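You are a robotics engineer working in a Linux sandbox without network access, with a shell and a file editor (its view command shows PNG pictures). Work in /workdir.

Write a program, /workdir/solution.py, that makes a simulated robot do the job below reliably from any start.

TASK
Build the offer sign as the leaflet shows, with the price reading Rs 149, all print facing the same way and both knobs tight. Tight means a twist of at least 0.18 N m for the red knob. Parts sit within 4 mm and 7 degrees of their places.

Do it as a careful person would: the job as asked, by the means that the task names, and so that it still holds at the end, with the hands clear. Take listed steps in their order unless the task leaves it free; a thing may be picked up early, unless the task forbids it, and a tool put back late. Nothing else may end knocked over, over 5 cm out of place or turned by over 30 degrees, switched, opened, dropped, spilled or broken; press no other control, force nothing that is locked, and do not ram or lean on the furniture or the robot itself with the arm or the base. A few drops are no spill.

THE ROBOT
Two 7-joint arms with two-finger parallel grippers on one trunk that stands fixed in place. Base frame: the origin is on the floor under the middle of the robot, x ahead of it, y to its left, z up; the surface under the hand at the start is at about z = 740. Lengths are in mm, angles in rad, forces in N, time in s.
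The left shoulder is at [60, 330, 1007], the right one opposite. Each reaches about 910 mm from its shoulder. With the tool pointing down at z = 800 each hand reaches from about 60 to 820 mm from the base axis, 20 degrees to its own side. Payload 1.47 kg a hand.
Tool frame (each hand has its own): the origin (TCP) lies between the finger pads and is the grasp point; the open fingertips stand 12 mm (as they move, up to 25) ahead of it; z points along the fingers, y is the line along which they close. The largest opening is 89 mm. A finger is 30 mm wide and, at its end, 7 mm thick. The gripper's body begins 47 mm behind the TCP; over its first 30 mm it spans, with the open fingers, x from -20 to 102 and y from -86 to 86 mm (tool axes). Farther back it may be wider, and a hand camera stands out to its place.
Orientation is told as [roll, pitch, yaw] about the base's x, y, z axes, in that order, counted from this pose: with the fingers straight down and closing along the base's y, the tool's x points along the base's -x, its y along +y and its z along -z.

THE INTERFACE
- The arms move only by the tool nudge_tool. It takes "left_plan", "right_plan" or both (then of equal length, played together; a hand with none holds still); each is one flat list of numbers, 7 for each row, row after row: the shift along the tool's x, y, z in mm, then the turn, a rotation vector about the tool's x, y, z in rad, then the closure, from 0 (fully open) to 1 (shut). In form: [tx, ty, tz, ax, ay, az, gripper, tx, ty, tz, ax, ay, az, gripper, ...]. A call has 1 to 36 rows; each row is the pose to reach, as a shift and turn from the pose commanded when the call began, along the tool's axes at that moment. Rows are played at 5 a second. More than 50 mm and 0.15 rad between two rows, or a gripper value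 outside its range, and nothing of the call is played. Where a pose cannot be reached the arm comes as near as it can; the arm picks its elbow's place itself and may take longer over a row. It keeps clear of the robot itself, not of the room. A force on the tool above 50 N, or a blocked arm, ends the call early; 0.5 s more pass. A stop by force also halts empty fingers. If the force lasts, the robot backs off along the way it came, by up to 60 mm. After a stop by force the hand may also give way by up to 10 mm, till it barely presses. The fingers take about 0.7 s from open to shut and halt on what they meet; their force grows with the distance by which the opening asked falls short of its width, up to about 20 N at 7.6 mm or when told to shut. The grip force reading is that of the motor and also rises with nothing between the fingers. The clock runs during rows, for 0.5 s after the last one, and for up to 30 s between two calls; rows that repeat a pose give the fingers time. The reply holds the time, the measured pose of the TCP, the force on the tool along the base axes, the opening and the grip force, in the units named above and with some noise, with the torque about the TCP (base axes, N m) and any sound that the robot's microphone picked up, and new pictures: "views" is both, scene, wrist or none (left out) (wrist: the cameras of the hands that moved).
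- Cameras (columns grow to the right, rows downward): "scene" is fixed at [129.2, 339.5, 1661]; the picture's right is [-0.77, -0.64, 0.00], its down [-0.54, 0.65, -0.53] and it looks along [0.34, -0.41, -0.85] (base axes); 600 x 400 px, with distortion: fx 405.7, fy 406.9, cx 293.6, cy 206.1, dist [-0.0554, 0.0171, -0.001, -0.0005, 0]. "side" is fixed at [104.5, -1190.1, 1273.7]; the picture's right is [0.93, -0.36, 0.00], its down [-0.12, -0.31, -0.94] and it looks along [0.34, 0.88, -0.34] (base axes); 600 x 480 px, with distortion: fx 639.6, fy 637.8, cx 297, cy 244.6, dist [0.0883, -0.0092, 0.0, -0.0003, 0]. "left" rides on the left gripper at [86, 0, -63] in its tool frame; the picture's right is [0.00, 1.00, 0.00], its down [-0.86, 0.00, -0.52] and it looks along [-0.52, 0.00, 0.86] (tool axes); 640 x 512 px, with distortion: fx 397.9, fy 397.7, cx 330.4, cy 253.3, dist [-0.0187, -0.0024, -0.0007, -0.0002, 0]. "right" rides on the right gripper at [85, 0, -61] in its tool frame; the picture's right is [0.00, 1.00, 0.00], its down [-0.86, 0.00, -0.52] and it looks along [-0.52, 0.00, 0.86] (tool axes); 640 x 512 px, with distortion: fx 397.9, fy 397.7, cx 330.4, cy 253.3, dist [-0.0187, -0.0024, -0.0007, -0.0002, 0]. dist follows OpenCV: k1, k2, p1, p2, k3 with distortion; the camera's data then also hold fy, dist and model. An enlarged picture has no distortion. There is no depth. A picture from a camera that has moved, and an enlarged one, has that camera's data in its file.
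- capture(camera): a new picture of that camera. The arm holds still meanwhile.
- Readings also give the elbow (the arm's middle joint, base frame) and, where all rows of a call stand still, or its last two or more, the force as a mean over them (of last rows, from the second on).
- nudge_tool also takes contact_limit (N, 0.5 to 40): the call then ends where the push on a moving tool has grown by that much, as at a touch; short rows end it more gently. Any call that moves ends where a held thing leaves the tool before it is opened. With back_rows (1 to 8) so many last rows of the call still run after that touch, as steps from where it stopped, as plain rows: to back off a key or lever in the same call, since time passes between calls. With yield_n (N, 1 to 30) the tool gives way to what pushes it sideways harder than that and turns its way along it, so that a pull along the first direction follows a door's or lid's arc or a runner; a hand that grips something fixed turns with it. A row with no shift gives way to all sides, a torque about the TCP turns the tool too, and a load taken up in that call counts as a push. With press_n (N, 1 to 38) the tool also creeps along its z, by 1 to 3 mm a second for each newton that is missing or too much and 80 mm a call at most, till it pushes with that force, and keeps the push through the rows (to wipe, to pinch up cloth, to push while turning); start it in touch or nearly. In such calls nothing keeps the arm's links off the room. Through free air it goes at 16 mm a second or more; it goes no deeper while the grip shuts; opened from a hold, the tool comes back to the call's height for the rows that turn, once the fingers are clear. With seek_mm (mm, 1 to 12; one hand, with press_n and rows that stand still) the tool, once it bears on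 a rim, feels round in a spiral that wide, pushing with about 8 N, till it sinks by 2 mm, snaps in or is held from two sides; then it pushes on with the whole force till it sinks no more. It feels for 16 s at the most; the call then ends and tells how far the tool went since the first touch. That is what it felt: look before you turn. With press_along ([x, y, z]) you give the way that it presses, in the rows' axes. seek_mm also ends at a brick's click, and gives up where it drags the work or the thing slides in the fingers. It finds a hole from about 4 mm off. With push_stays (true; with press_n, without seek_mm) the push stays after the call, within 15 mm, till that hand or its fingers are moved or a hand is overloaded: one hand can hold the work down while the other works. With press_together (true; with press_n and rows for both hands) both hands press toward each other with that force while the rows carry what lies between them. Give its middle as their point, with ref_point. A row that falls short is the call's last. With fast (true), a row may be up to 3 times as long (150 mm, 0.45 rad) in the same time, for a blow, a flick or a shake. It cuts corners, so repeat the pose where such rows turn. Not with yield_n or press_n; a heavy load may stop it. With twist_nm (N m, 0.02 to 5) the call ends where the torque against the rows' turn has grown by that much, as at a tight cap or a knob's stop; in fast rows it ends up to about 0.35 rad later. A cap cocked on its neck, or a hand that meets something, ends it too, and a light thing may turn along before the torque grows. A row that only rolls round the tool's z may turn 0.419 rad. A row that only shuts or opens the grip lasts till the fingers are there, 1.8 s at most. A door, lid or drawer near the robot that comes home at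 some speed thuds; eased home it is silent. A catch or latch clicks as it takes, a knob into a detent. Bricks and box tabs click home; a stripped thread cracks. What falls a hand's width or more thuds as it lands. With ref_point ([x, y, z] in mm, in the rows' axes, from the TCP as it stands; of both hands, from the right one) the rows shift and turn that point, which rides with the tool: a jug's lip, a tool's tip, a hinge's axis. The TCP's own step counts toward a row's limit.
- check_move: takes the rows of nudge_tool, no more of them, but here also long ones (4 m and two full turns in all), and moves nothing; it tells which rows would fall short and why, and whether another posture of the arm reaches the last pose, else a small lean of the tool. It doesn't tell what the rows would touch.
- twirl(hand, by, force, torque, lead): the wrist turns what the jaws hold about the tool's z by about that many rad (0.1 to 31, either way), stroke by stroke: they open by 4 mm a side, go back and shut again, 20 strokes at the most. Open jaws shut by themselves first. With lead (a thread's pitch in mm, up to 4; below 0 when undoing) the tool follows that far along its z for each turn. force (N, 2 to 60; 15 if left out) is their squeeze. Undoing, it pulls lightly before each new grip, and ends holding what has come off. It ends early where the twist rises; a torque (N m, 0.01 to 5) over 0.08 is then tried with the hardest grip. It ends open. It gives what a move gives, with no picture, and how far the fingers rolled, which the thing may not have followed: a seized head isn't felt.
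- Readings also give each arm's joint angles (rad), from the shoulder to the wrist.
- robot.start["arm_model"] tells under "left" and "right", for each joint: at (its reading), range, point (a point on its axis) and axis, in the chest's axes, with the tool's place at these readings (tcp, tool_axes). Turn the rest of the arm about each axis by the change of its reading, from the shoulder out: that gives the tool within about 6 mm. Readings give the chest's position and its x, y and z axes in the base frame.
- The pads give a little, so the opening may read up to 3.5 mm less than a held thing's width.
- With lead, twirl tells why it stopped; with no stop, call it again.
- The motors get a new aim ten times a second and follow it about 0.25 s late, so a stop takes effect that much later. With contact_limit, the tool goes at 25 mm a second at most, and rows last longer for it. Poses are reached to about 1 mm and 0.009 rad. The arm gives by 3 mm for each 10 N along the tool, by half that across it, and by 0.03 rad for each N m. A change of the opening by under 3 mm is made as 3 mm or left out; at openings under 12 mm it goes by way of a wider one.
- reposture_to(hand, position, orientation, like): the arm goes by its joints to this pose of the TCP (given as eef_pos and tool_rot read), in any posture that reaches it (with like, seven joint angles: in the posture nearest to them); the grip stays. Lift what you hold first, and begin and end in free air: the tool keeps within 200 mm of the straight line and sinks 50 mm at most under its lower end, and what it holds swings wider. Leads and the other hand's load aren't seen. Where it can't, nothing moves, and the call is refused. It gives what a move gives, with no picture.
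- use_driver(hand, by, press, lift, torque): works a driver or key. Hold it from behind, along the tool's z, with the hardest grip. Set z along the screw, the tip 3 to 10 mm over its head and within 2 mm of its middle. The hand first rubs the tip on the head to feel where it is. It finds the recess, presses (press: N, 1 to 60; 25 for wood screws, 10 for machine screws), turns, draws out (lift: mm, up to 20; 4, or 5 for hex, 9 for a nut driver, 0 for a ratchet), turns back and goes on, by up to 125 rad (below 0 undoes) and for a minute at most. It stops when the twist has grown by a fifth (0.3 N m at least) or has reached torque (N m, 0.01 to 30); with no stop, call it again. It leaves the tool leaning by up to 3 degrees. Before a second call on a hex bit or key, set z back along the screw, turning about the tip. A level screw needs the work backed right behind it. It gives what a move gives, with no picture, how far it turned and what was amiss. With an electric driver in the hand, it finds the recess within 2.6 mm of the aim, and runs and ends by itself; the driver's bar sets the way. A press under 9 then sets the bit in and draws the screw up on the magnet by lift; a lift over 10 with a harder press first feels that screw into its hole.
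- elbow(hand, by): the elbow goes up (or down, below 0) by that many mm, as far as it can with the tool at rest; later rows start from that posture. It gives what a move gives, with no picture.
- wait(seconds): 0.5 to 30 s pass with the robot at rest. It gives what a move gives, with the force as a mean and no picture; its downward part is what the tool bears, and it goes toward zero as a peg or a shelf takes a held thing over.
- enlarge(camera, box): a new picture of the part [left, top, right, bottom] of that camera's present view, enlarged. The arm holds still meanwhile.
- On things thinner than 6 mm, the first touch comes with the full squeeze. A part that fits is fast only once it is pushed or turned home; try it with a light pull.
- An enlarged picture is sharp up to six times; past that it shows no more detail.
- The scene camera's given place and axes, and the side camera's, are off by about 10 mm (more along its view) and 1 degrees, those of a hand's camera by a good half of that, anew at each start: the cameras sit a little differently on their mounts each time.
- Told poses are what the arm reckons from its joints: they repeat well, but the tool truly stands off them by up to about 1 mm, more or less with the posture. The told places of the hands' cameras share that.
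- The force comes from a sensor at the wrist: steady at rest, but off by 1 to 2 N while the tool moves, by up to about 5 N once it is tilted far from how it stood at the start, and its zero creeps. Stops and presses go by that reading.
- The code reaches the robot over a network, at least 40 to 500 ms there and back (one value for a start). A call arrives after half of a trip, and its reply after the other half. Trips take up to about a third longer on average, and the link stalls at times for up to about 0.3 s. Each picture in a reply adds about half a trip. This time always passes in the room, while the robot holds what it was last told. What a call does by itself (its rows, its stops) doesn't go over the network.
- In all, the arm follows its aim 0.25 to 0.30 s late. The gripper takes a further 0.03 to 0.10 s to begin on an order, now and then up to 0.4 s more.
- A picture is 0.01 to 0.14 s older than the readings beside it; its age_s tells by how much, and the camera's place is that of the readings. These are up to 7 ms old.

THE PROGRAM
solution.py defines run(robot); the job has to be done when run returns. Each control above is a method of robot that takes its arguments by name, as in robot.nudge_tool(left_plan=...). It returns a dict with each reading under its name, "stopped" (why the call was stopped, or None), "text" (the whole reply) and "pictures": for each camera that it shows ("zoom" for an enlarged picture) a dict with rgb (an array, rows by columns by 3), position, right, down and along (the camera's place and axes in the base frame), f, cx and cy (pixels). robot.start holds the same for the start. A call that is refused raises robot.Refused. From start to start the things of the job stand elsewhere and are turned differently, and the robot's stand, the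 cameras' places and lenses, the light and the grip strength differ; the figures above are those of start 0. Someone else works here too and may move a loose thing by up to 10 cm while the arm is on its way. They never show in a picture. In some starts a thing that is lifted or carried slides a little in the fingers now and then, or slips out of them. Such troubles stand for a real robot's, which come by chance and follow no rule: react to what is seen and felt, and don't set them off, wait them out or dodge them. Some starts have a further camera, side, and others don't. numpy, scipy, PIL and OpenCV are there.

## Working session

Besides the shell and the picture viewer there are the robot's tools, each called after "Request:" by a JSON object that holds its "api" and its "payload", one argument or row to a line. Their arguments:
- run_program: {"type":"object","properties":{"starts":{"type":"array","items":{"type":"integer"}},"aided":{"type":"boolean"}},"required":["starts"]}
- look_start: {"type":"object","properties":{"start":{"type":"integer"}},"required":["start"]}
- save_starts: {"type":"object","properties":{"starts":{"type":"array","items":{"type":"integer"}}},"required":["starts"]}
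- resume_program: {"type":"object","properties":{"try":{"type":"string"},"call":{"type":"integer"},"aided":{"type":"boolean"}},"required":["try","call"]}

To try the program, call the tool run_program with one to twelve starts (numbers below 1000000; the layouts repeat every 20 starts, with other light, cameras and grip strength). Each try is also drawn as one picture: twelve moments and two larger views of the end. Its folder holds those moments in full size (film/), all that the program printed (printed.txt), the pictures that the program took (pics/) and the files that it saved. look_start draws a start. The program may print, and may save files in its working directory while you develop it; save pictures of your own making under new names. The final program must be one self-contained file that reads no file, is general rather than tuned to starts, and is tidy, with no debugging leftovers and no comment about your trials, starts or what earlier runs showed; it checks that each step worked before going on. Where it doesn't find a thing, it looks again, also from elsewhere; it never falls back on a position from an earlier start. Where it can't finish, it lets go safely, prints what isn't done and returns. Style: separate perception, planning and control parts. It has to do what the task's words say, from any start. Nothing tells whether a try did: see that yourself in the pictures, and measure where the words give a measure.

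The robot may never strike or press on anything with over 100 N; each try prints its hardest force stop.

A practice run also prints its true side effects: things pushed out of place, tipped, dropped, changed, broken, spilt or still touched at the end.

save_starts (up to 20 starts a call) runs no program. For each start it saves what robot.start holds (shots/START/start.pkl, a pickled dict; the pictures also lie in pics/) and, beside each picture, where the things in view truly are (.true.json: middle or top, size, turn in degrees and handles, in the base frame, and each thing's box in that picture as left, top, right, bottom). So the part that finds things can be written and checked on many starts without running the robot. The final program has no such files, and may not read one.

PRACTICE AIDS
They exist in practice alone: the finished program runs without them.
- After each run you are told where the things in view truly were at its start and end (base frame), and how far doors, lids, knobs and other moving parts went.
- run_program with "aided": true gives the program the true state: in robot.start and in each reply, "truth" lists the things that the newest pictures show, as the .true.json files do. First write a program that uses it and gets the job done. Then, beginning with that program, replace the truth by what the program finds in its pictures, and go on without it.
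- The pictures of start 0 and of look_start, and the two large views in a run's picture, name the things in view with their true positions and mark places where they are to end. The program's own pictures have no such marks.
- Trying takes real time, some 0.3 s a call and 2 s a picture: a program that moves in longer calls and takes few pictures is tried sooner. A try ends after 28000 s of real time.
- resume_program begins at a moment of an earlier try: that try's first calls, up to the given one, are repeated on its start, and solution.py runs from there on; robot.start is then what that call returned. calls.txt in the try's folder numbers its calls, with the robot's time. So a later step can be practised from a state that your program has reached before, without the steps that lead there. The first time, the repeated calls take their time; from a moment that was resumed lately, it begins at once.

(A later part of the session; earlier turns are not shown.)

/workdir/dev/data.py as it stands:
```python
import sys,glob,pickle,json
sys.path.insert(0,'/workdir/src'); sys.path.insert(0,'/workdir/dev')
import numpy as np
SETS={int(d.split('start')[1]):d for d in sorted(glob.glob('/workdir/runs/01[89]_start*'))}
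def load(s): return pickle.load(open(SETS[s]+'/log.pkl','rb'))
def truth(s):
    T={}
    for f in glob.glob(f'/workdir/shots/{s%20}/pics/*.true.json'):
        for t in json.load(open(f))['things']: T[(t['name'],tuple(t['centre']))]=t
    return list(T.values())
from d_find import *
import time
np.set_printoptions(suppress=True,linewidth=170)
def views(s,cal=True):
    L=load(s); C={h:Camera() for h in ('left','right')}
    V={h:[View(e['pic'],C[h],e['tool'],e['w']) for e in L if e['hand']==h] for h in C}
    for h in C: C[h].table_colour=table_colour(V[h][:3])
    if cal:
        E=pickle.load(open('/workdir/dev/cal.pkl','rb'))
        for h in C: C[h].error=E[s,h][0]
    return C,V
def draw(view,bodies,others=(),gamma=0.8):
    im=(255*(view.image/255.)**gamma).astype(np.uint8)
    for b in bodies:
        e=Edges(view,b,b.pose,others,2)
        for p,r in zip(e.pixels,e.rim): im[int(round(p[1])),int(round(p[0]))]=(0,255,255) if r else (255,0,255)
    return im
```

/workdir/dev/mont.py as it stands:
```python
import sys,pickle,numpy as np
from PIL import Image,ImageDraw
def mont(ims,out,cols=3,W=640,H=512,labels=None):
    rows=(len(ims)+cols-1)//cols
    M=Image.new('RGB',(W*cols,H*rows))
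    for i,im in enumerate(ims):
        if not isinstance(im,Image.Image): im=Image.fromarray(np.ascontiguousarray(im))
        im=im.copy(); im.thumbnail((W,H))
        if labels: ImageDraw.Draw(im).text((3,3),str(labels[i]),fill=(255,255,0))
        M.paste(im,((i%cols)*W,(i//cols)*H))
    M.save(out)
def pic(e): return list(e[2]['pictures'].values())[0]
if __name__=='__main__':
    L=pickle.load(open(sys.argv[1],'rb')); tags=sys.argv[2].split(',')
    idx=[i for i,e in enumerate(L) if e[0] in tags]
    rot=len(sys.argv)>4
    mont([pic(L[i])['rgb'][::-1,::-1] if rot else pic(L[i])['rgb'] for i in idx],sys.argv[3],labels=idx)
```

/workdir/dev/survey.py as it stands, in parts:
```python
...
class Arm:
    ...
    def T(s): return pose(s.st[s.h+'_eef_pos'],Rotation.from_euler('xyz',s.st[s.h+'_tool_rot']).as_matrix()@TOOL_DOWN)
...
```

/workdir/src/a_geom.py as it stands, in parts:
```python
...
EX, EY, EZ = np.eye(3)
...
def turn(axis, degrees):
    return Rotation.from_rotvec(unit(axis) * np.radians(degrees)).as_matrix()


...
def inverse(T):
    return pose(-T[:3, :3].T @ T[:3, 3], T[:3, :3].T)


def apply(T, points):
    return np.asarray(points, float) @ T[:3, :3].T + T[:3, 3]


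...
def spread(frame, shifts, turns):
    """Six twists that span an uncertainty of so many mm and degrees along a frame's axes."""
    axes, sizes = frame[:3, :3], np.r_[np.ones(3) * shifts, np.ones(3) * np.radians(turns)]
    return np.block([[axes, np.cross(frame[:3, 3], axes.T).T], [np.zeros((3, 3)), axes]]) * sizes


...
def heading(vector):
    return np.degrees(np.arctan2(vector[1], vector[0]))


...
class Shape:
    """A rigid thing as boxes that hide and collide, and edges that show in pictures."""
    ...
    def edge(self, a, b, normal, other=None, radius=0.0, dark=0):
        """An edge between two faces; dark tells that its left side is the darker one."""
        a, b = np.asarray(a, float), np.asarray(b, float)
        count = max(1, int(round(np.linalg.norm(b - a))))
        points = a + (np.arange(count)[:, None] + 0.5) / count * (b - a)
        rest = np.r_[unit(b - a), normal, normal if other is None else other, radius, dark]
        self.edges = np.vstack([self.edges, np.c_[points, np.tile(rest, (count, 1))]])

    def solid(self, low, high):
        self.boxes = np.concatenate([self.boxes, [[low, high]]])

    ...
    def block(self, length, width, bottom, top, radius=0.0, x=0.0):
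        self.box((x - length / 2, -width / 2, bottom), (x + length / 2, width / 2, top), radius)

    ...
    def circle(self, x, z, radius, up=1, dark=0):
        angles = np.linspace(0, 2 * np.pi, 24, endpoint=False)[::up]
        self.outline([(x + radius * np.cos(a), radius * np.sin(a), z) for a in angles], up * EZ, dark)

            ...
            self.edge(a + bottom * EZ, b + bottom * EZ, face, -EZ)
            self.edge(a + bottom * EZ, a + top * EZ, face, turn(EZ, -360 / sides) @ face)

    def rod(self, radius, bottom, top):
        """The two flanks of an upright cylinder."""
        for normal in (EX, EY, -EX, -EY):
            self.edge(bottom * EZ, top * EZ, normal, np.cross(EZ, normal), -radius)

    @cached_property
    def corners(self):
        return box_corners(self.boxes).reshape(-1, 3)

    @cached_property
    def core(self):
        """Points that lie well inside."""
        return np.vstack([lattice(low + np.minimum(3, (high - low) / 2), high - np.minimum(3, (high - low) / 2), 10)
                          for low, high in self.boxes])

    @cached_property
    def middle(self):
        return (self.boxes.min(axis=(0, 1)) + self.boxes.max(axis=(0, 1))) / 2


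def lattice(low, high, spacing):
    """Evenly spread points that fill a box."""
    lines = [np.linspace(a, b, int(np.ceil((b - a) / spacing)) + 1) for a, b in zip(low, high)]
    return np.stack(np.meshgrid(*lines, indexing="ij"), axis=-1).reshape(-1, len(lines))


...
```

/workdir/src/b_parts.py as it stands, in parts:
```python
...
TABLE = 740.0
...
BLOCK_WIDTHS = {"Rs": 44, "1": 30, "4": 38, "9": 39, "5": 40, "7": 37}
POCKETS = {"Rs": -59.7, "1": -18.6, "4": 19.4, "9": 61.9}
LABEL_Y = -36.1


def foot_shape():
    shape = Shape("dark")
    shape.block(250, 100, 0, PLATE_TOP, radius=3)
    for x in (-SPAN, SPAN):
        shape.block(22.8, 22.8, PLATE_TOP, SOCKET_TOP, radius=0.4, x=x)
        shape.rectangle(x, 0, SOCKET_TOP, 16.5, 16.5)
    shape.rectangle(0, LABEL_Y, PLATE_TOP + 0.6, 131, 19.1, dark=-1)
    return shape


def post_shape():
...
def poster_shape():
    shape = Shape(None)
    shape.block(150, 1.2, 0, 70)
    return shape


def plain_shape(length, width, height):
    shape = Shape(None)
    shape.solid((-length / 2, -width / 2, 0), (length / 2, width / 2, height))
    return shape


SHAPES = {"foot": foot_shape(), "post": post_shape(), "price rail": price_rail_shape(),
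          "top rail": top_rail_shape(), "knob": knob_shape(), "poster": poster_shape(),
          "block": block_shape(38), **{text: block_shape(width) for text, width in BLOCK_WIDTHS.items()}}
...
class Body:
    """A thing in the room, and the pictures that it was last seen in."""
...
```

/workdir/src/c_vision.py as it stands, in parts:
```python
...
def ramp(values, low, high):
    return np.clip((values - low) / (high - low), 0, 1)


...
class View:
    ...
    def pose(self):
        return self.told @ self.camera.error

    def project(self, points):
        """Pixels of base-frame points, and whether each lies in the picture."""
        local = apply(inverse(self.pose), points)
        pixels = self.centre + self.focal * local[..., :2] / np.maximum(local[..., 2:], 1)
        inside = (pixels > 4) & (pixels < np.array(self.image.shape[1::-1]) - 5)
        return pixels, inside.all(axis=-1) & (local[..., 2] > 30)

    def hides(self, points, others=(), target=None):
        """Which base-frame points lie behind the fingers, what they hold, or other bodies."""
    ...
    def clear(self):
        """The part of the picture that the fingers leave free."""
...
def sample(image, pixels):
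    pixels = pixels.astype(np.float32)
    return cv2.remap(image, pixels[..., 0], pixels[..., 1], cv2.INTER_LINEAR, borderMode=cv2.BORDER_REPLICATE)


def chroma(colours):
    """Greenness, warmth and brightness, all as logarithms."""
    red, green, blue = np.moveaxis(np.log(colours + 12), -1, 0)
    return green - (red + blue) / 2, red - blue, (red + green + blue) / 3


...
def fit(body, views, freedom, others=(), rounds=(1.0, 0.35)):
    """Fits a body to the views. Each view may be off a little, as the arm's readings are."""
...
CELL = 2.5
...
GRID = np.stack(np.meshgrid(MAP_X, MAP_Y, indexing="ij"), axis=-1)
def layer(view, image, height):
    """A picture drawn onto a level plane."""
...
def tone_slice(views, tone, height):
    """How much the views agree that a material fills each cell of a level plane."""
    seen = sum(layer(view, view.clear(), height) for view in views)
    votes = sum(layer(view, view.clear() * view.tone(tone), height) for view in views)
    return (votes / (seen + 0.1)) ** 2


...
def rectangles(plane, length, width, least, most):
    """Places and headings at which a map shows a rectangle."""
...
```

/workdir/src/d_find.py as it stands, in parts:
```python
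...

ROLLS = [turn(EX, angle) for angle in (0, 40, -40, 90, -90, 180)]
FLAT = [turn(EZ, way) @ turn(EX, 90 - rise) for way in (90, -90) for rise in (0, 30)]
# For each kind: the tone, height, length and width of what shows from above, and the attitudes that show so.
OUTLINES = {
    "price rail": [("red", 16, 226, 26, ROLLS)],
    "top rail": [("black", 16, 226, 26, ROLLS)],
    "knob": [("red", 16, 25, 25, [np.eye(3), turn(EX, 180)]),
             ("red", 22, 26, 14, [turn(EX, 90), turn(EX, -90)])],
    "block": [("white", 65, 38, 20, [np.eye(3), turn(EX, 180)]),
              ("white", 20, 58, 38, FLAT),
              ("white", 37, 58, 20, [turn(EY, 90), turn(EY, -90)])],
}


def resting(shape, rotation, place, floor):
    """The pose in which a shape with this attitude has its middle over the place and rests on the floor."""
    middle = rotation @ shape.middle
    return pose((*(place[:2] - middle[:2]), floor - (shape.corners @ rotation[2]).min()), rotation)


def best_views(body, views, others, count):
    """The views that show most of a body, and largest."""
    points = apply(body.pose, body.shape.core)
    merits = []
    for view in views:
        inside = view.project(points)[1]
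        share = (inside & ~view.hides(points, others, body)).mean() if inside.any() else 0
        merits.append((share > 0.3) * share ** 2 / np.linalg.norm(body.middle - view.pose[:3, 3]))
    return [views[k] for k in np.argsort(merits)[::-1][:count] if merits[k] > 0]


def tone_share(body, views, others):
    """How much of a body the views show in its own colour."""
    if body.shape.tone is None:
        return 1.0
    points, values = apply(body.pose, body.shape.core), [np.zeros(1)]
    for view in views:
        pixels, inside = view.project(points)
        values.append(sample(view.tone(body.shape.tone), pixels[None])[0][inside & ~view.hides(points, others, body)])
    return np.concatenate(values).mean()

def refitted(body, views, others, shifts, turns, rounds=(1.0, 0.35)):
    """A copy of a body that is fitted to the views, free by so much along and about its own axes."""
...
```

```bash
cd /workdir/dev; cat > t_face.py <<'E'
from data import *
from mont import mont
E=pickle.load(open('/workdir/dev/cal.pkl','rb'))
N={'rupee price block':'Rs','one price block':'1','four price block':'4','nine price block':'9','five price block':'5','seven price block':'7','red price rail':'price rail','offer poster':'poster'}
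R={}
for s in SETS:
    C,V=views(s); W=V['left']+V['right']; B=[]
    for t in truth(s):
        if t['name'] in N and t['tilt']<3:
            k=N[t['name']]; sh=SHAPES[k]; Rm=turn(EZ,t['yaw']); B.append(Body(k,pose(np.array(t['centre'])-Rm@sh.middle,Rm)))
    for b in B:
        vs=best_views(b,W,B,5)
        if len(vs)<2: continue
        r=refitted(b,vs,B,1.5,1.5,(1.0,)); b.pose=r.pose
        xs,y,zs={'poster':(80,-.6,(-5,75)),'price rail':(118,-13,(-4,20))}.get(b.kind,(25,-10,(6,70)))
        x,z=np.meshgrid(np.arange(-xs,xs,.25),np.arange(zs[1],zs[0],-.25)); P=apply(b.pose,np.stack([x,0*x+y,z],-1))
        for v in W:
            eye=apply(inverse(b.pose),v.pose[:3,3])-b.shape.middle; q=-eye[1]/np.linalg.norm(eye)**2
            px,ok=v.project(P)
            if q>0 and ok.all() and v.hides(P[::8,::8].reshape(-1,3),B,b).mean()<0.2: R.setdefault(b.kind,[]).append((q,s,sample(v.image,px)))
pickle.dump(R,open('/tmp/R.pkl','wb'))
rows=[]
for k in BLOCK_WIDTHS:
    L=sorted(R[k],key=lambda e:-e[0])[:4]; rows.append(np.hstack([e[2] for e in L]))
a=np.vstack([np.hstack(rows[i:i+2]) for i in (0,2,4)])
pad=lambda m:np.pad(m,((0,0),(0,1900-m.shape[1]),(0,0)))
b=np.hstack([e[2] for e in sorted(R['poster'],key=lambda e:-e[0])[:2]]); c=np.hstack([e[2] for e in sorted(R['price rail'],key=lambda e:-e[0])[:2]])
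cv2.imwrite('/tmp/m.png',(255*(np.vstack([pad(a),pad(b),pad(c)])/255)**.8).astype(np.uint8)[...,::-1])
print({k:len(v) for k,v in R.items()})
E
OMP_NUM_THREADS=1 python t_face.py
```

```text
{'price rail': 12, 'Rs': 40, '1': 52, '4': 17, '9': 49, 'poster': 35, '7': 37, '5': 43}
```

View /tmp/m.png

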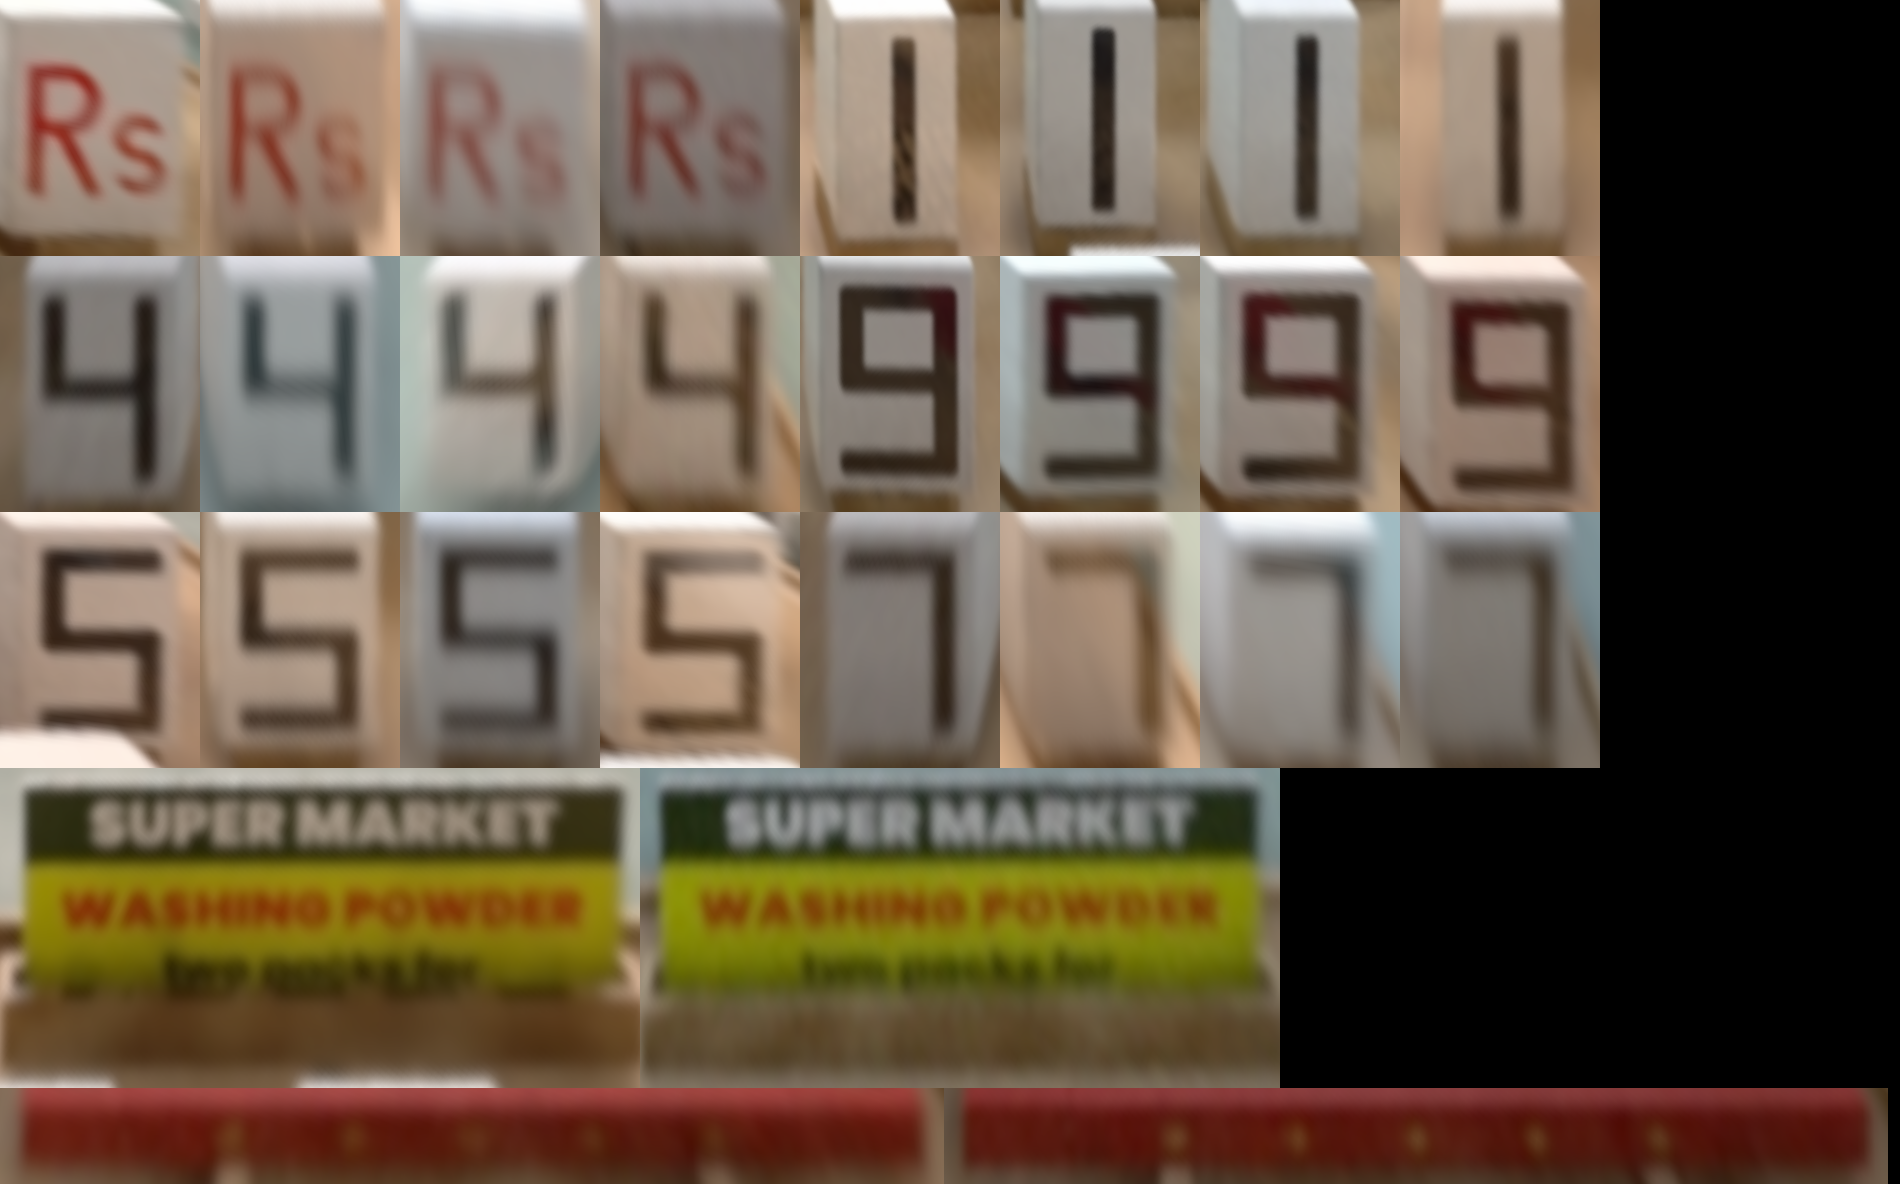

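```bash
cd /workdir/src; python - <<'E'
s=open('a_geom.py').read()
s=s.replace('''    @cached_property
    def middle(self):''','''    @cached_property
    def skin(self):
        """Points all over the surface."""
        clouds = [(lattice(low, high, 7), low, high) for low, high in self.boxes]
        return np.vstack([cloud[((cloud == low) | (cloud == high)).any(axis=1)] for cloud, low, high in clouds])

    @cached_property
    def middle(self):''')
s+='''

def distance(points, boxes):
    """The least distance from the points to the boxes, along the boxes' axes; below zero inside."""
    outside = np.maximum(boxes[:, 0] - points[:, None], points[:, None] - boxes[:, 1])
    return outside.max(axis=2).min(initial=np.inf)
'''
open('a_geom.py','w').write(s)
s=open('b_parts.py').read()
s=s.replace('''    shape.block(150, 1.2, 0, 70)
''','''    shape.block(150, 1.2, 0, 70)
    shape.edge((-75, -0.6, 52), (75, -0.6, 52), -EY)
''').replace('''LABEL_Y = -36.1
''','''LABEL_Y = -36.1
STARS = np.arange(-60, 61, 30)
# The strokes of each block's print, as lines through points (x, z) of its face.
STROKES = {
    "Rs": [[(-16, 23), (-16, 52), (-6, 52), (-1, 48), (-1, 42), (-6, 38), (-16, 38)], [(-9, 38), (-1, 23)],
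           [(14, 39), (10, 41), (6, 38), (7, 34), (14, 30), (15, 26), (10, 23), (6, 25)]],
    "1": [[(0, 18), (0, 59)]],
    "4": [[(-12, 59), (-12, 38), (12, 38)], [(12, 59), (12, 18)]],
    "9": [[(12, 38), (-12, 38), (-12, 59), (12, 59), (12, 18), (-12, 18)]],
    "5": [[(12, 59), (-12, 59), (-12, 38), (12, 38), (12, 18), (-12, 18)]],
    "7": [[(-12, 59), (12, 59), (12, 18)]],
}
''').replace('''def plain_shape(length, width, height):
    shape = Shape(None)
    shape.solid((-length / 2, -width / 2, 0), (length / 2, width / 2, height))
    return shape
''','''def tray_shape(length, width):
    shape = Shape(None)
    x, y = length / 2, width / 2
    for low, high in (((-x, -y), (x, 4 - y)), ((-x, y - 4), (x, y)), ((-x, -y), (4 - x, y)), ((x - 4, -y), (x, y))):
        shape.solid((*low, 8), (*high, 14))
    return shape
''')
open('b_parts.py','w').write(s)
s=open('d_find.py').read()
a=s.index('ROLLS =')
s=s[:a]+'''ROLLS = [turn(EX, angle) for angle in (0, 40, -40, 90, -90, 180)]
FLAT = [turn(EZ, way) @ turn(EX, 90 - rise) for way in (90, -90) for rise in (0, 30)]
# For each kind: the tone, height, length and width of what shows from above, and the attitudes that show so.
OUTLINES = {
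    "price rail": [("red", 16, 226, 26, ROLLS)],
    "top rail": [("black", 16, 226, 26, ROLLS)],
    "knob": [("red", 16, 25, 25, [np.eye(3), turn(EX, 180)]),
             ("red", 22, 26, 14, [turn(EX, 90), turn(EX, -90)])],
    "block": [("white", 65, 38, 20, [np.eye(3), turn(EX, 180)]),
              ("white", 20, 58, 38, FLAT),
              ("white", 37, 58, 20, [turn(EY, 90), turn(EY, -90)])],
    "post": [("white", 58, 20, 20, [turn(EZ, yaw) for yaw in (0, 30, 60)]),
             ("white", 14, 140, 12, [turn(EY, 93), turn(EY, -93)])],
    "poster": [("yellow", 45, 150, 14, [np.eye(3), turn(EZ, 180)])],
}


def resting(shape, rotation, place, floor):
    """The pose in which a shape with this attitude has its middle over the place and rests on the floor."""
    middle = rotation @ shape.middle
    return pose((*(place[:2] - middle[:2]), floor - (shape.corners @ rotation[2]).min()), rotation)


def best_views(body, views, others, count):
    """The views that show most of a body, and largest."""
    points = apply(body.pose, body.shape.core)
    merits = []
    for view in views:
        inside = view.project(points)[1]
        share = (inside & ~view.hides(points, others, body)).mean() if inside.any() else 0
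        merits.append((share > 0.3) * share ** 2 / np.linalg.norm(body.middle - view.pose[:3, 3]))
    return [views[k] for k in np.argsort(merits)[::-1][:count] if merits[k] > 0]


def tone_share(body, views, others):
    """How much of a body the views show in its own colour."""
    if body.shape.tone is None:
        return 1.0
    points, values = apply(body.pose, body.shape.core), [np.zeros(1)]
    for view in views:
        pixels, inside = view.project(points)
        values.append(sample(view.tone(body.shape.tone), pixels[None])[0][inside & ~view.hides(points, others, body)])
    return np.concatenate(values).mean()


def refitted(body, views, others, shifts, turns, rounds=(1.0, 0.35)):
    """A copy of a body that is fitted to the views, free by so much along and about its own axes."""
    others = [other for other in others if other is not body]
    result = fit(body, views, spread(pose(body.middle, body.pose[:3, :3]), shifts, turns), others, rounds)
    copy = Body(body.kind, result.pose, body.shape, list(views))
    share = ramp(tone_share(copy, views, others), 0.2, 0.65)
    copy.support, copy.evidence = share * result.support, share * result.evidence
    return copy


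def best_guess(guesses, views, others):
    """Fits each guess roughly and the better ones closely, and returns the best that rests on something."""
    views = best_views(guesses[0], views, others, 4)
    if len(views) < 2:
        return None
    turns = np.array({"price rail": (12, 4, 4), "top rail": (12, 4, 4), "poster": (3, 1, 5)}.get(guesses[0].kind, [10] * 3))
    bodies = guesses
    for shifts, share, rounds, keep in ((5, 1, (1.0,), 3), (2, 0.4, (1.0, 0.35), 1)):
        bodies = [refitted(body, views, others, shifts, share * turns, rounds) for body in bodies]
        bodies = [body for body in bodies if body.support > 0.3 and -4 < body.bottom - TABLE < 30]
        bodies = sorted(bodies, key=lambda body: -body.evidence)[:keep]
        if bodies and bodies[0].kind == "block" and keep > 1:
            bodies += [Body("block", bodies[0].pose, SHAPES[text]) for text in ("1", "Rs")]
    return bodies[0] if bodies else None


def overlaps(body, other):
    return distance(apply(inverse(other.pose) @ body.pose, body.shape.core), other.shape.boxes) < 0


def detect(kind, views, others, table):
    """All parts of a kind that the views show on the table apart from the other bodies, the surest first."""
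    found = []
    for tone, height, length, width, attitudes in OUTLINES[kind]:
        plane = tone_slice(views, tone, TABLE + height) * table.open
        for place, yaw in rectangles(plane, length, width, 0.25, 8):
            guesses = [Body(kind, resting(SHAPES[kind], turn(EZ, yaw) @ attitude, place, TABLE + floor))
                       for attitude in attitudes for floor in ((2, 14) if "rail" in kind and attitude[2, 2] == 1 else (5,))]
            spot = np.r_[place, TABLE + 0.7 * height][None]
            if all(distance(apply(inverse(other.pose), spot), other.shape.boxes) > 0 for other in [*others, *sure(found)]):
                found += filter(None, [best_guess(guesses, views, [*others, *sure(found)])])
    kept = []
    for body in sorted(found, key=lambda body: -body.support):
        if not any(overlaps(body, other) or overlaps(other, body) for other in kept):
            kept.append(body)
    return kept


def sure(bodies):
    return [body for body in bodies if body.support > 0.7]


# =============================================================================
# Perception: print
# =============================================================================

HALF_TURN = pose(rotation=turn(EZ, 180))


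def face_picture(body, view, others, xs, y, zs):
    """A body's front as a view shows it, or None if it is hidden, far off or seen too obliquely."""
    x, z = np.meshgrid(xs, zs)
    points = apply(body.pose, np.stack([x, np.full(x.shape, y), z], axis=-1))
    eye = apply(inverse(body.pose), view.pose[:3, 3]) - (0, y, zs.mean())
    pixels, inside = view.project(points)
    if (-eye[1] / (eye @ eye) < 1 / 1000 or not inside.all()
            or view.hides(points[2:-2:3, 2:-2:3].reshape(-1, 3), others, body).mean() > 0.22):
        return None
    return sample(view.image, pixels)


def glyph(text):
    """A block's face at one pixel to the mm."""
    half = BLOCK_WIDTHS[text] // 2 - 2
    canvas = np.ones((53 * 4, (2 * half + 1) * 4), np.float32)
    for stroke in STROKES[text]:
        cv2.polylines(canvas, [(np.array(stroke) + (half, -12)) * 4 + 2], False, 0, 14 if text == "Rs" else 21)
    return cv2.GaussianBlur(cv2.resize(canvas, None, fx=0.25, fy=0.25, interpolation=cv2.INTER_AREA), (0, 0), 1.2)


def read_block(body, views, others):
    """What a block's front says: a text, "" if it is blank, or None if no view tells."""
    scores = []
    for view in views:
        face = face_picture(body, view, others, np.arange(-24.0, 25), -10, np.arange(9.0, 68))
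        if face is not None:
            grey = np.ascontiguousarray(face[..., 1])
            ink = 1 - np.percentile(grey[15:50, 12:37], 6) / np.median(grey[15:50, 12:37].max(axis=0))
            scores.append([(ink > 0.2) * cv2.matchTemplate(grey, glyph(text), cv2.TM_CCOEFF_NORMED).max()
                           for text in STROKES])
    if not scores:
        return None
    best = max(scores, key=max)
    second, first = np.argsort(best)[-2:]
    if best[first] > 0.68 and best[first] > best[second] + 0.04:
        return list(STROKES)[first]
    return "" if best[first] < 0.45 else None


def star_strength(body, views, others):
    """How plainly stars show on a price rail's front, or None if no view shows that side."""
    strengths = []
    for view in views:
        face = face_picture(body, view, others, np.arange(-75.0, 76), -13, np.arange(3.0, 13))
        if face is not None:
            line = gaussian_filter1d(chroma(face)[0][2:-2].mean(axis=0), 2)
            strengths.append(np.median(line[STARS + 75] - (line[STARS + 63] + line[STARS + 87]) / 2))
    return max(strengths, default=None)


# =============================================================================
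# Perception: the table and what else stands on it
# =============================================================================


def disc(radius):
    return cv2.getStructuringElement(cv2.MORPH_ELLIPSE, (2 * int(radius / CELL) + 1,) * 2)


def footprint(body):
    """The map cells under a body."""
    mask = np.zeros(GRID.shape[:2], np.uint8)
    cells = (apply(body.pose, body.shape.corners)[:, :2] - GRID[0, 0]) / CELL + 0.5
    return cv2.fillConvexPoly(mask, cv2.convexHull(cells[:, ::-1].astype(np.int32)), 1)


def patches(mask, least):
    """The outlines of a mask's patches that cover at least so many square mm."""
    outlines = cv2.findContours(mask.astype(np.uint8), cv2.RETR_EXTERNAL, cv2.CHAIN_APPROX_SIMPLE)[0]
    return [outline for outline in outlines if cv2.contourArea(outline) * CELL ** 2 > least]


class Table:
    """Maps of the table: where it is bare, where parts may lie, its trays, and the clutter on it."""

    def __init__(self, views, foot):
        def share(tones, height):
            votes = sum(layer(view, view.clear() * sum(map(view.tone, tones)), height) for view in views)
            return votes / (sum(layer(view, view.clear(), height) for view in views) + 0.1)

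        plain, wood = share(["table"], TABLE), share(["wood"], TABLE + 10)
        cores = patches(cv2.morphologyEx(np.uint8(plain > 0.5), cv2.MORPH_OPEN, disc(12)), 1e4)
        top = cv2.fillConvexPoly(np.zeros(plain.shape, np.uint8), cv2.convexHull(np.vstack(cores)), 1)
        self.bare = top & (cv2.dilate(footprint(foot), disc(8)) | (plain > 0.2))
        self.trays = []
        for outline in patches(cv2.morphologyEx(np.uint8(wood > 0.4), cv2.MORPH_OPEN, disc(3)) & top, 1.5e4):
            (column, row), (length, width), angle = cv2.minAreaRect(outline)
            place = pose((*(GRID[0, 0] + CELL * np.array([row, column])), TABLE), turn(EZ, 90 - angle))
            self.trays.append(Body("tray", place, tray_shape(CELL * length, CELL * width)))
        self.raised = sum(map(footprint, self.trays), np.zeros_like(top))
        clutter = np.maximum.accumulate(top, axis=0) & (self.bare + self.raised == 0)
        clutter = cv2.morphologyEx(clutter, cv2.MORPH_OPEN, disc(36))
        self.open = top & (clutter == 0)
        clouds = []
        for height in np.arange(TABLE + 20, TABLE + 340, 20):
            clutter &= share(["table"], height) < 0.2
            clouds.append(np.pad(GRID[::5, ::5][clutter[::5, ::5] > 0], ((0, 0), (0, 1)), constant_values=height))
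        self.clutter = np.vstack(clouds)
'''
open('d_find.py','w').write(s)
E
cd ../dev; cat > t_map.py <<'E'
from data import *
from mont import mont
E=pickle.load(open('/workdir/dev/cal.pkl','rb')); ims=[]
for s in SETS:
    C,V=views(s); W=V['left']+V['right']; t0=time.time(); F=Body('foot',E[s,'left'][1]); T=Table(W,F); print(s,round(time.time()-t0,1),[(np.round(t.pose[:2,3]),np.round(2*t.shape.boxes.max((0,1))[:2]),round(heading(t.pose[:3,0]))) for t in T.trays],len(T.clutter),[(t['centre'][:2],t['yaw']) for t in truth(s) if 'tray' in t['name']])
    im=np.zeros((*GRID.shape[:2],3),np.uint8); im[T.open>0]=(90,90,90); im[T.bare>0]=(0,150,0); im[T.raised>0]=(200,130,30)
    for p in T.clutter: c=((p[:2]-GRID[0,0])/CELL).astype(int); h=int((p[2]-740)/340*255); cv2.circle(im,(int(c[1]),int(c[0])),2,(h,0,255-h),-1)
    im[footprint(F)>0]//=2
    ims.append(im[::-1,::-1])
mont(ims,'/tmp/m.png',cols=4,W=460,H=260,labels=list(SETS))
E
OMP_NUM_THREADS=1 python t_map.py
```

```text
21 1.9 [(array([ 667., -301.]), array([223., 271.]), 89), (array([635., 265.]), array([270., 225.]), 0)] 3666 [([637.0, 268.0], -91.0), ([668.0, -303.0], -91.0)]
22 1.8 [(array([574., 366.]), array([223., 271.]), 87), (array([ 541., -209.]), array([223., 270.]), 87)] 3408 [([542.0, -211.0], -93.0), ([574.0, 369.0], -93.0)]
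25 1.7 [(array([ 492., -309.]), array([223., 273.]), 84), (array([448., 253.]), array([227., 271.]), 77)] 6711 [([448.0, 254.0], -103.0), ([491.0, -311.0], -96.0)]
26 1.7 [(array([677., 291.]), array([227., 274.]), 88), (array([ 655., -257.]), array([225., 272.]), 84)] 294 [([678.0, 292.0], -92.0), ([654.0, -257.0], -96.0)]
27 1.6 [(array([ 577., -269.]), array([224., 272.]), 80), (array([555., 291.]), array([226., 271.]), 86)] 4696 [([576.0, -269.0], -100.0), ([553.0, 293.0], -94.0)]
28 1.6 [(array([516., 344.]), array([228., 272.]), 90), (array([ 517., -208.]), array([271., 223.]), 2)] 10326 [([515.0, 345.0], -90.0), ([517.0, -207.0], -87.0)]
30 1.3 [(array([ 482., -308.]), array([225., 270.]), 88), (array([455., 236.]), array([222., 270.]), 90)] 7459 [([483.0, -309.0], -91.0), ([457.0, 237.0], -90.0)]
31 1.5 [(array([ 530., -160.]), array([222., 272.]), 83), (array([512., 397.]), array([226., 271.]), 74)] 7178 [([531.0, -159.0], -97.0), ([513.0, 400.0], -106.0)]
32 1.9 [(array([573., 189.]), array([272., 224.]), 2), (array([ 587., -394.]), array([223., 272.]), 77)] 8095 [([572.0, 189.0], -89.0)]
33 2.1 [(array([ 531., -300.]), array([223., 271.]), 89), (array([521., 246.]), array([226., 273.]), 85)] 8111 [([529.0, -301.0], -91.0), ([521.0, 247.0], -95.0)]
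34 2.1 [(array([615., 295.]), array([225., 270.]), 90), (array([ 613., -269.]), array([225., 272.]), 84)] 2479 [([615.0, 295.0], -90.0), ([612.0, -272.0], -95.0)]
35 1.8 [(array([ 633., -228.]), array([223., 272.]), 81), (array([633., 359.]), array([226., 271.]), 79)] 2860 [([633.0, -230.0], -99.0), ([635.0, 361.0], -101.0)]
37 1.7 [(array([585., 346.]), array([225., 272.]), 67), (array([ 549., -198.]), array([223., 271.]), 88)] 3387 [([550.0, -201.0], -92.0), ([587.0, 346.0], -113.0)]
39 1.6 [(array([547., 340.]), array([225., 271.]), 87), (array([ 543., -225.]), array([222., 272.]), 87)] 5157 [([545.0, -225.0], -93.0), ([548.0, 344.0], -93.0)]
```

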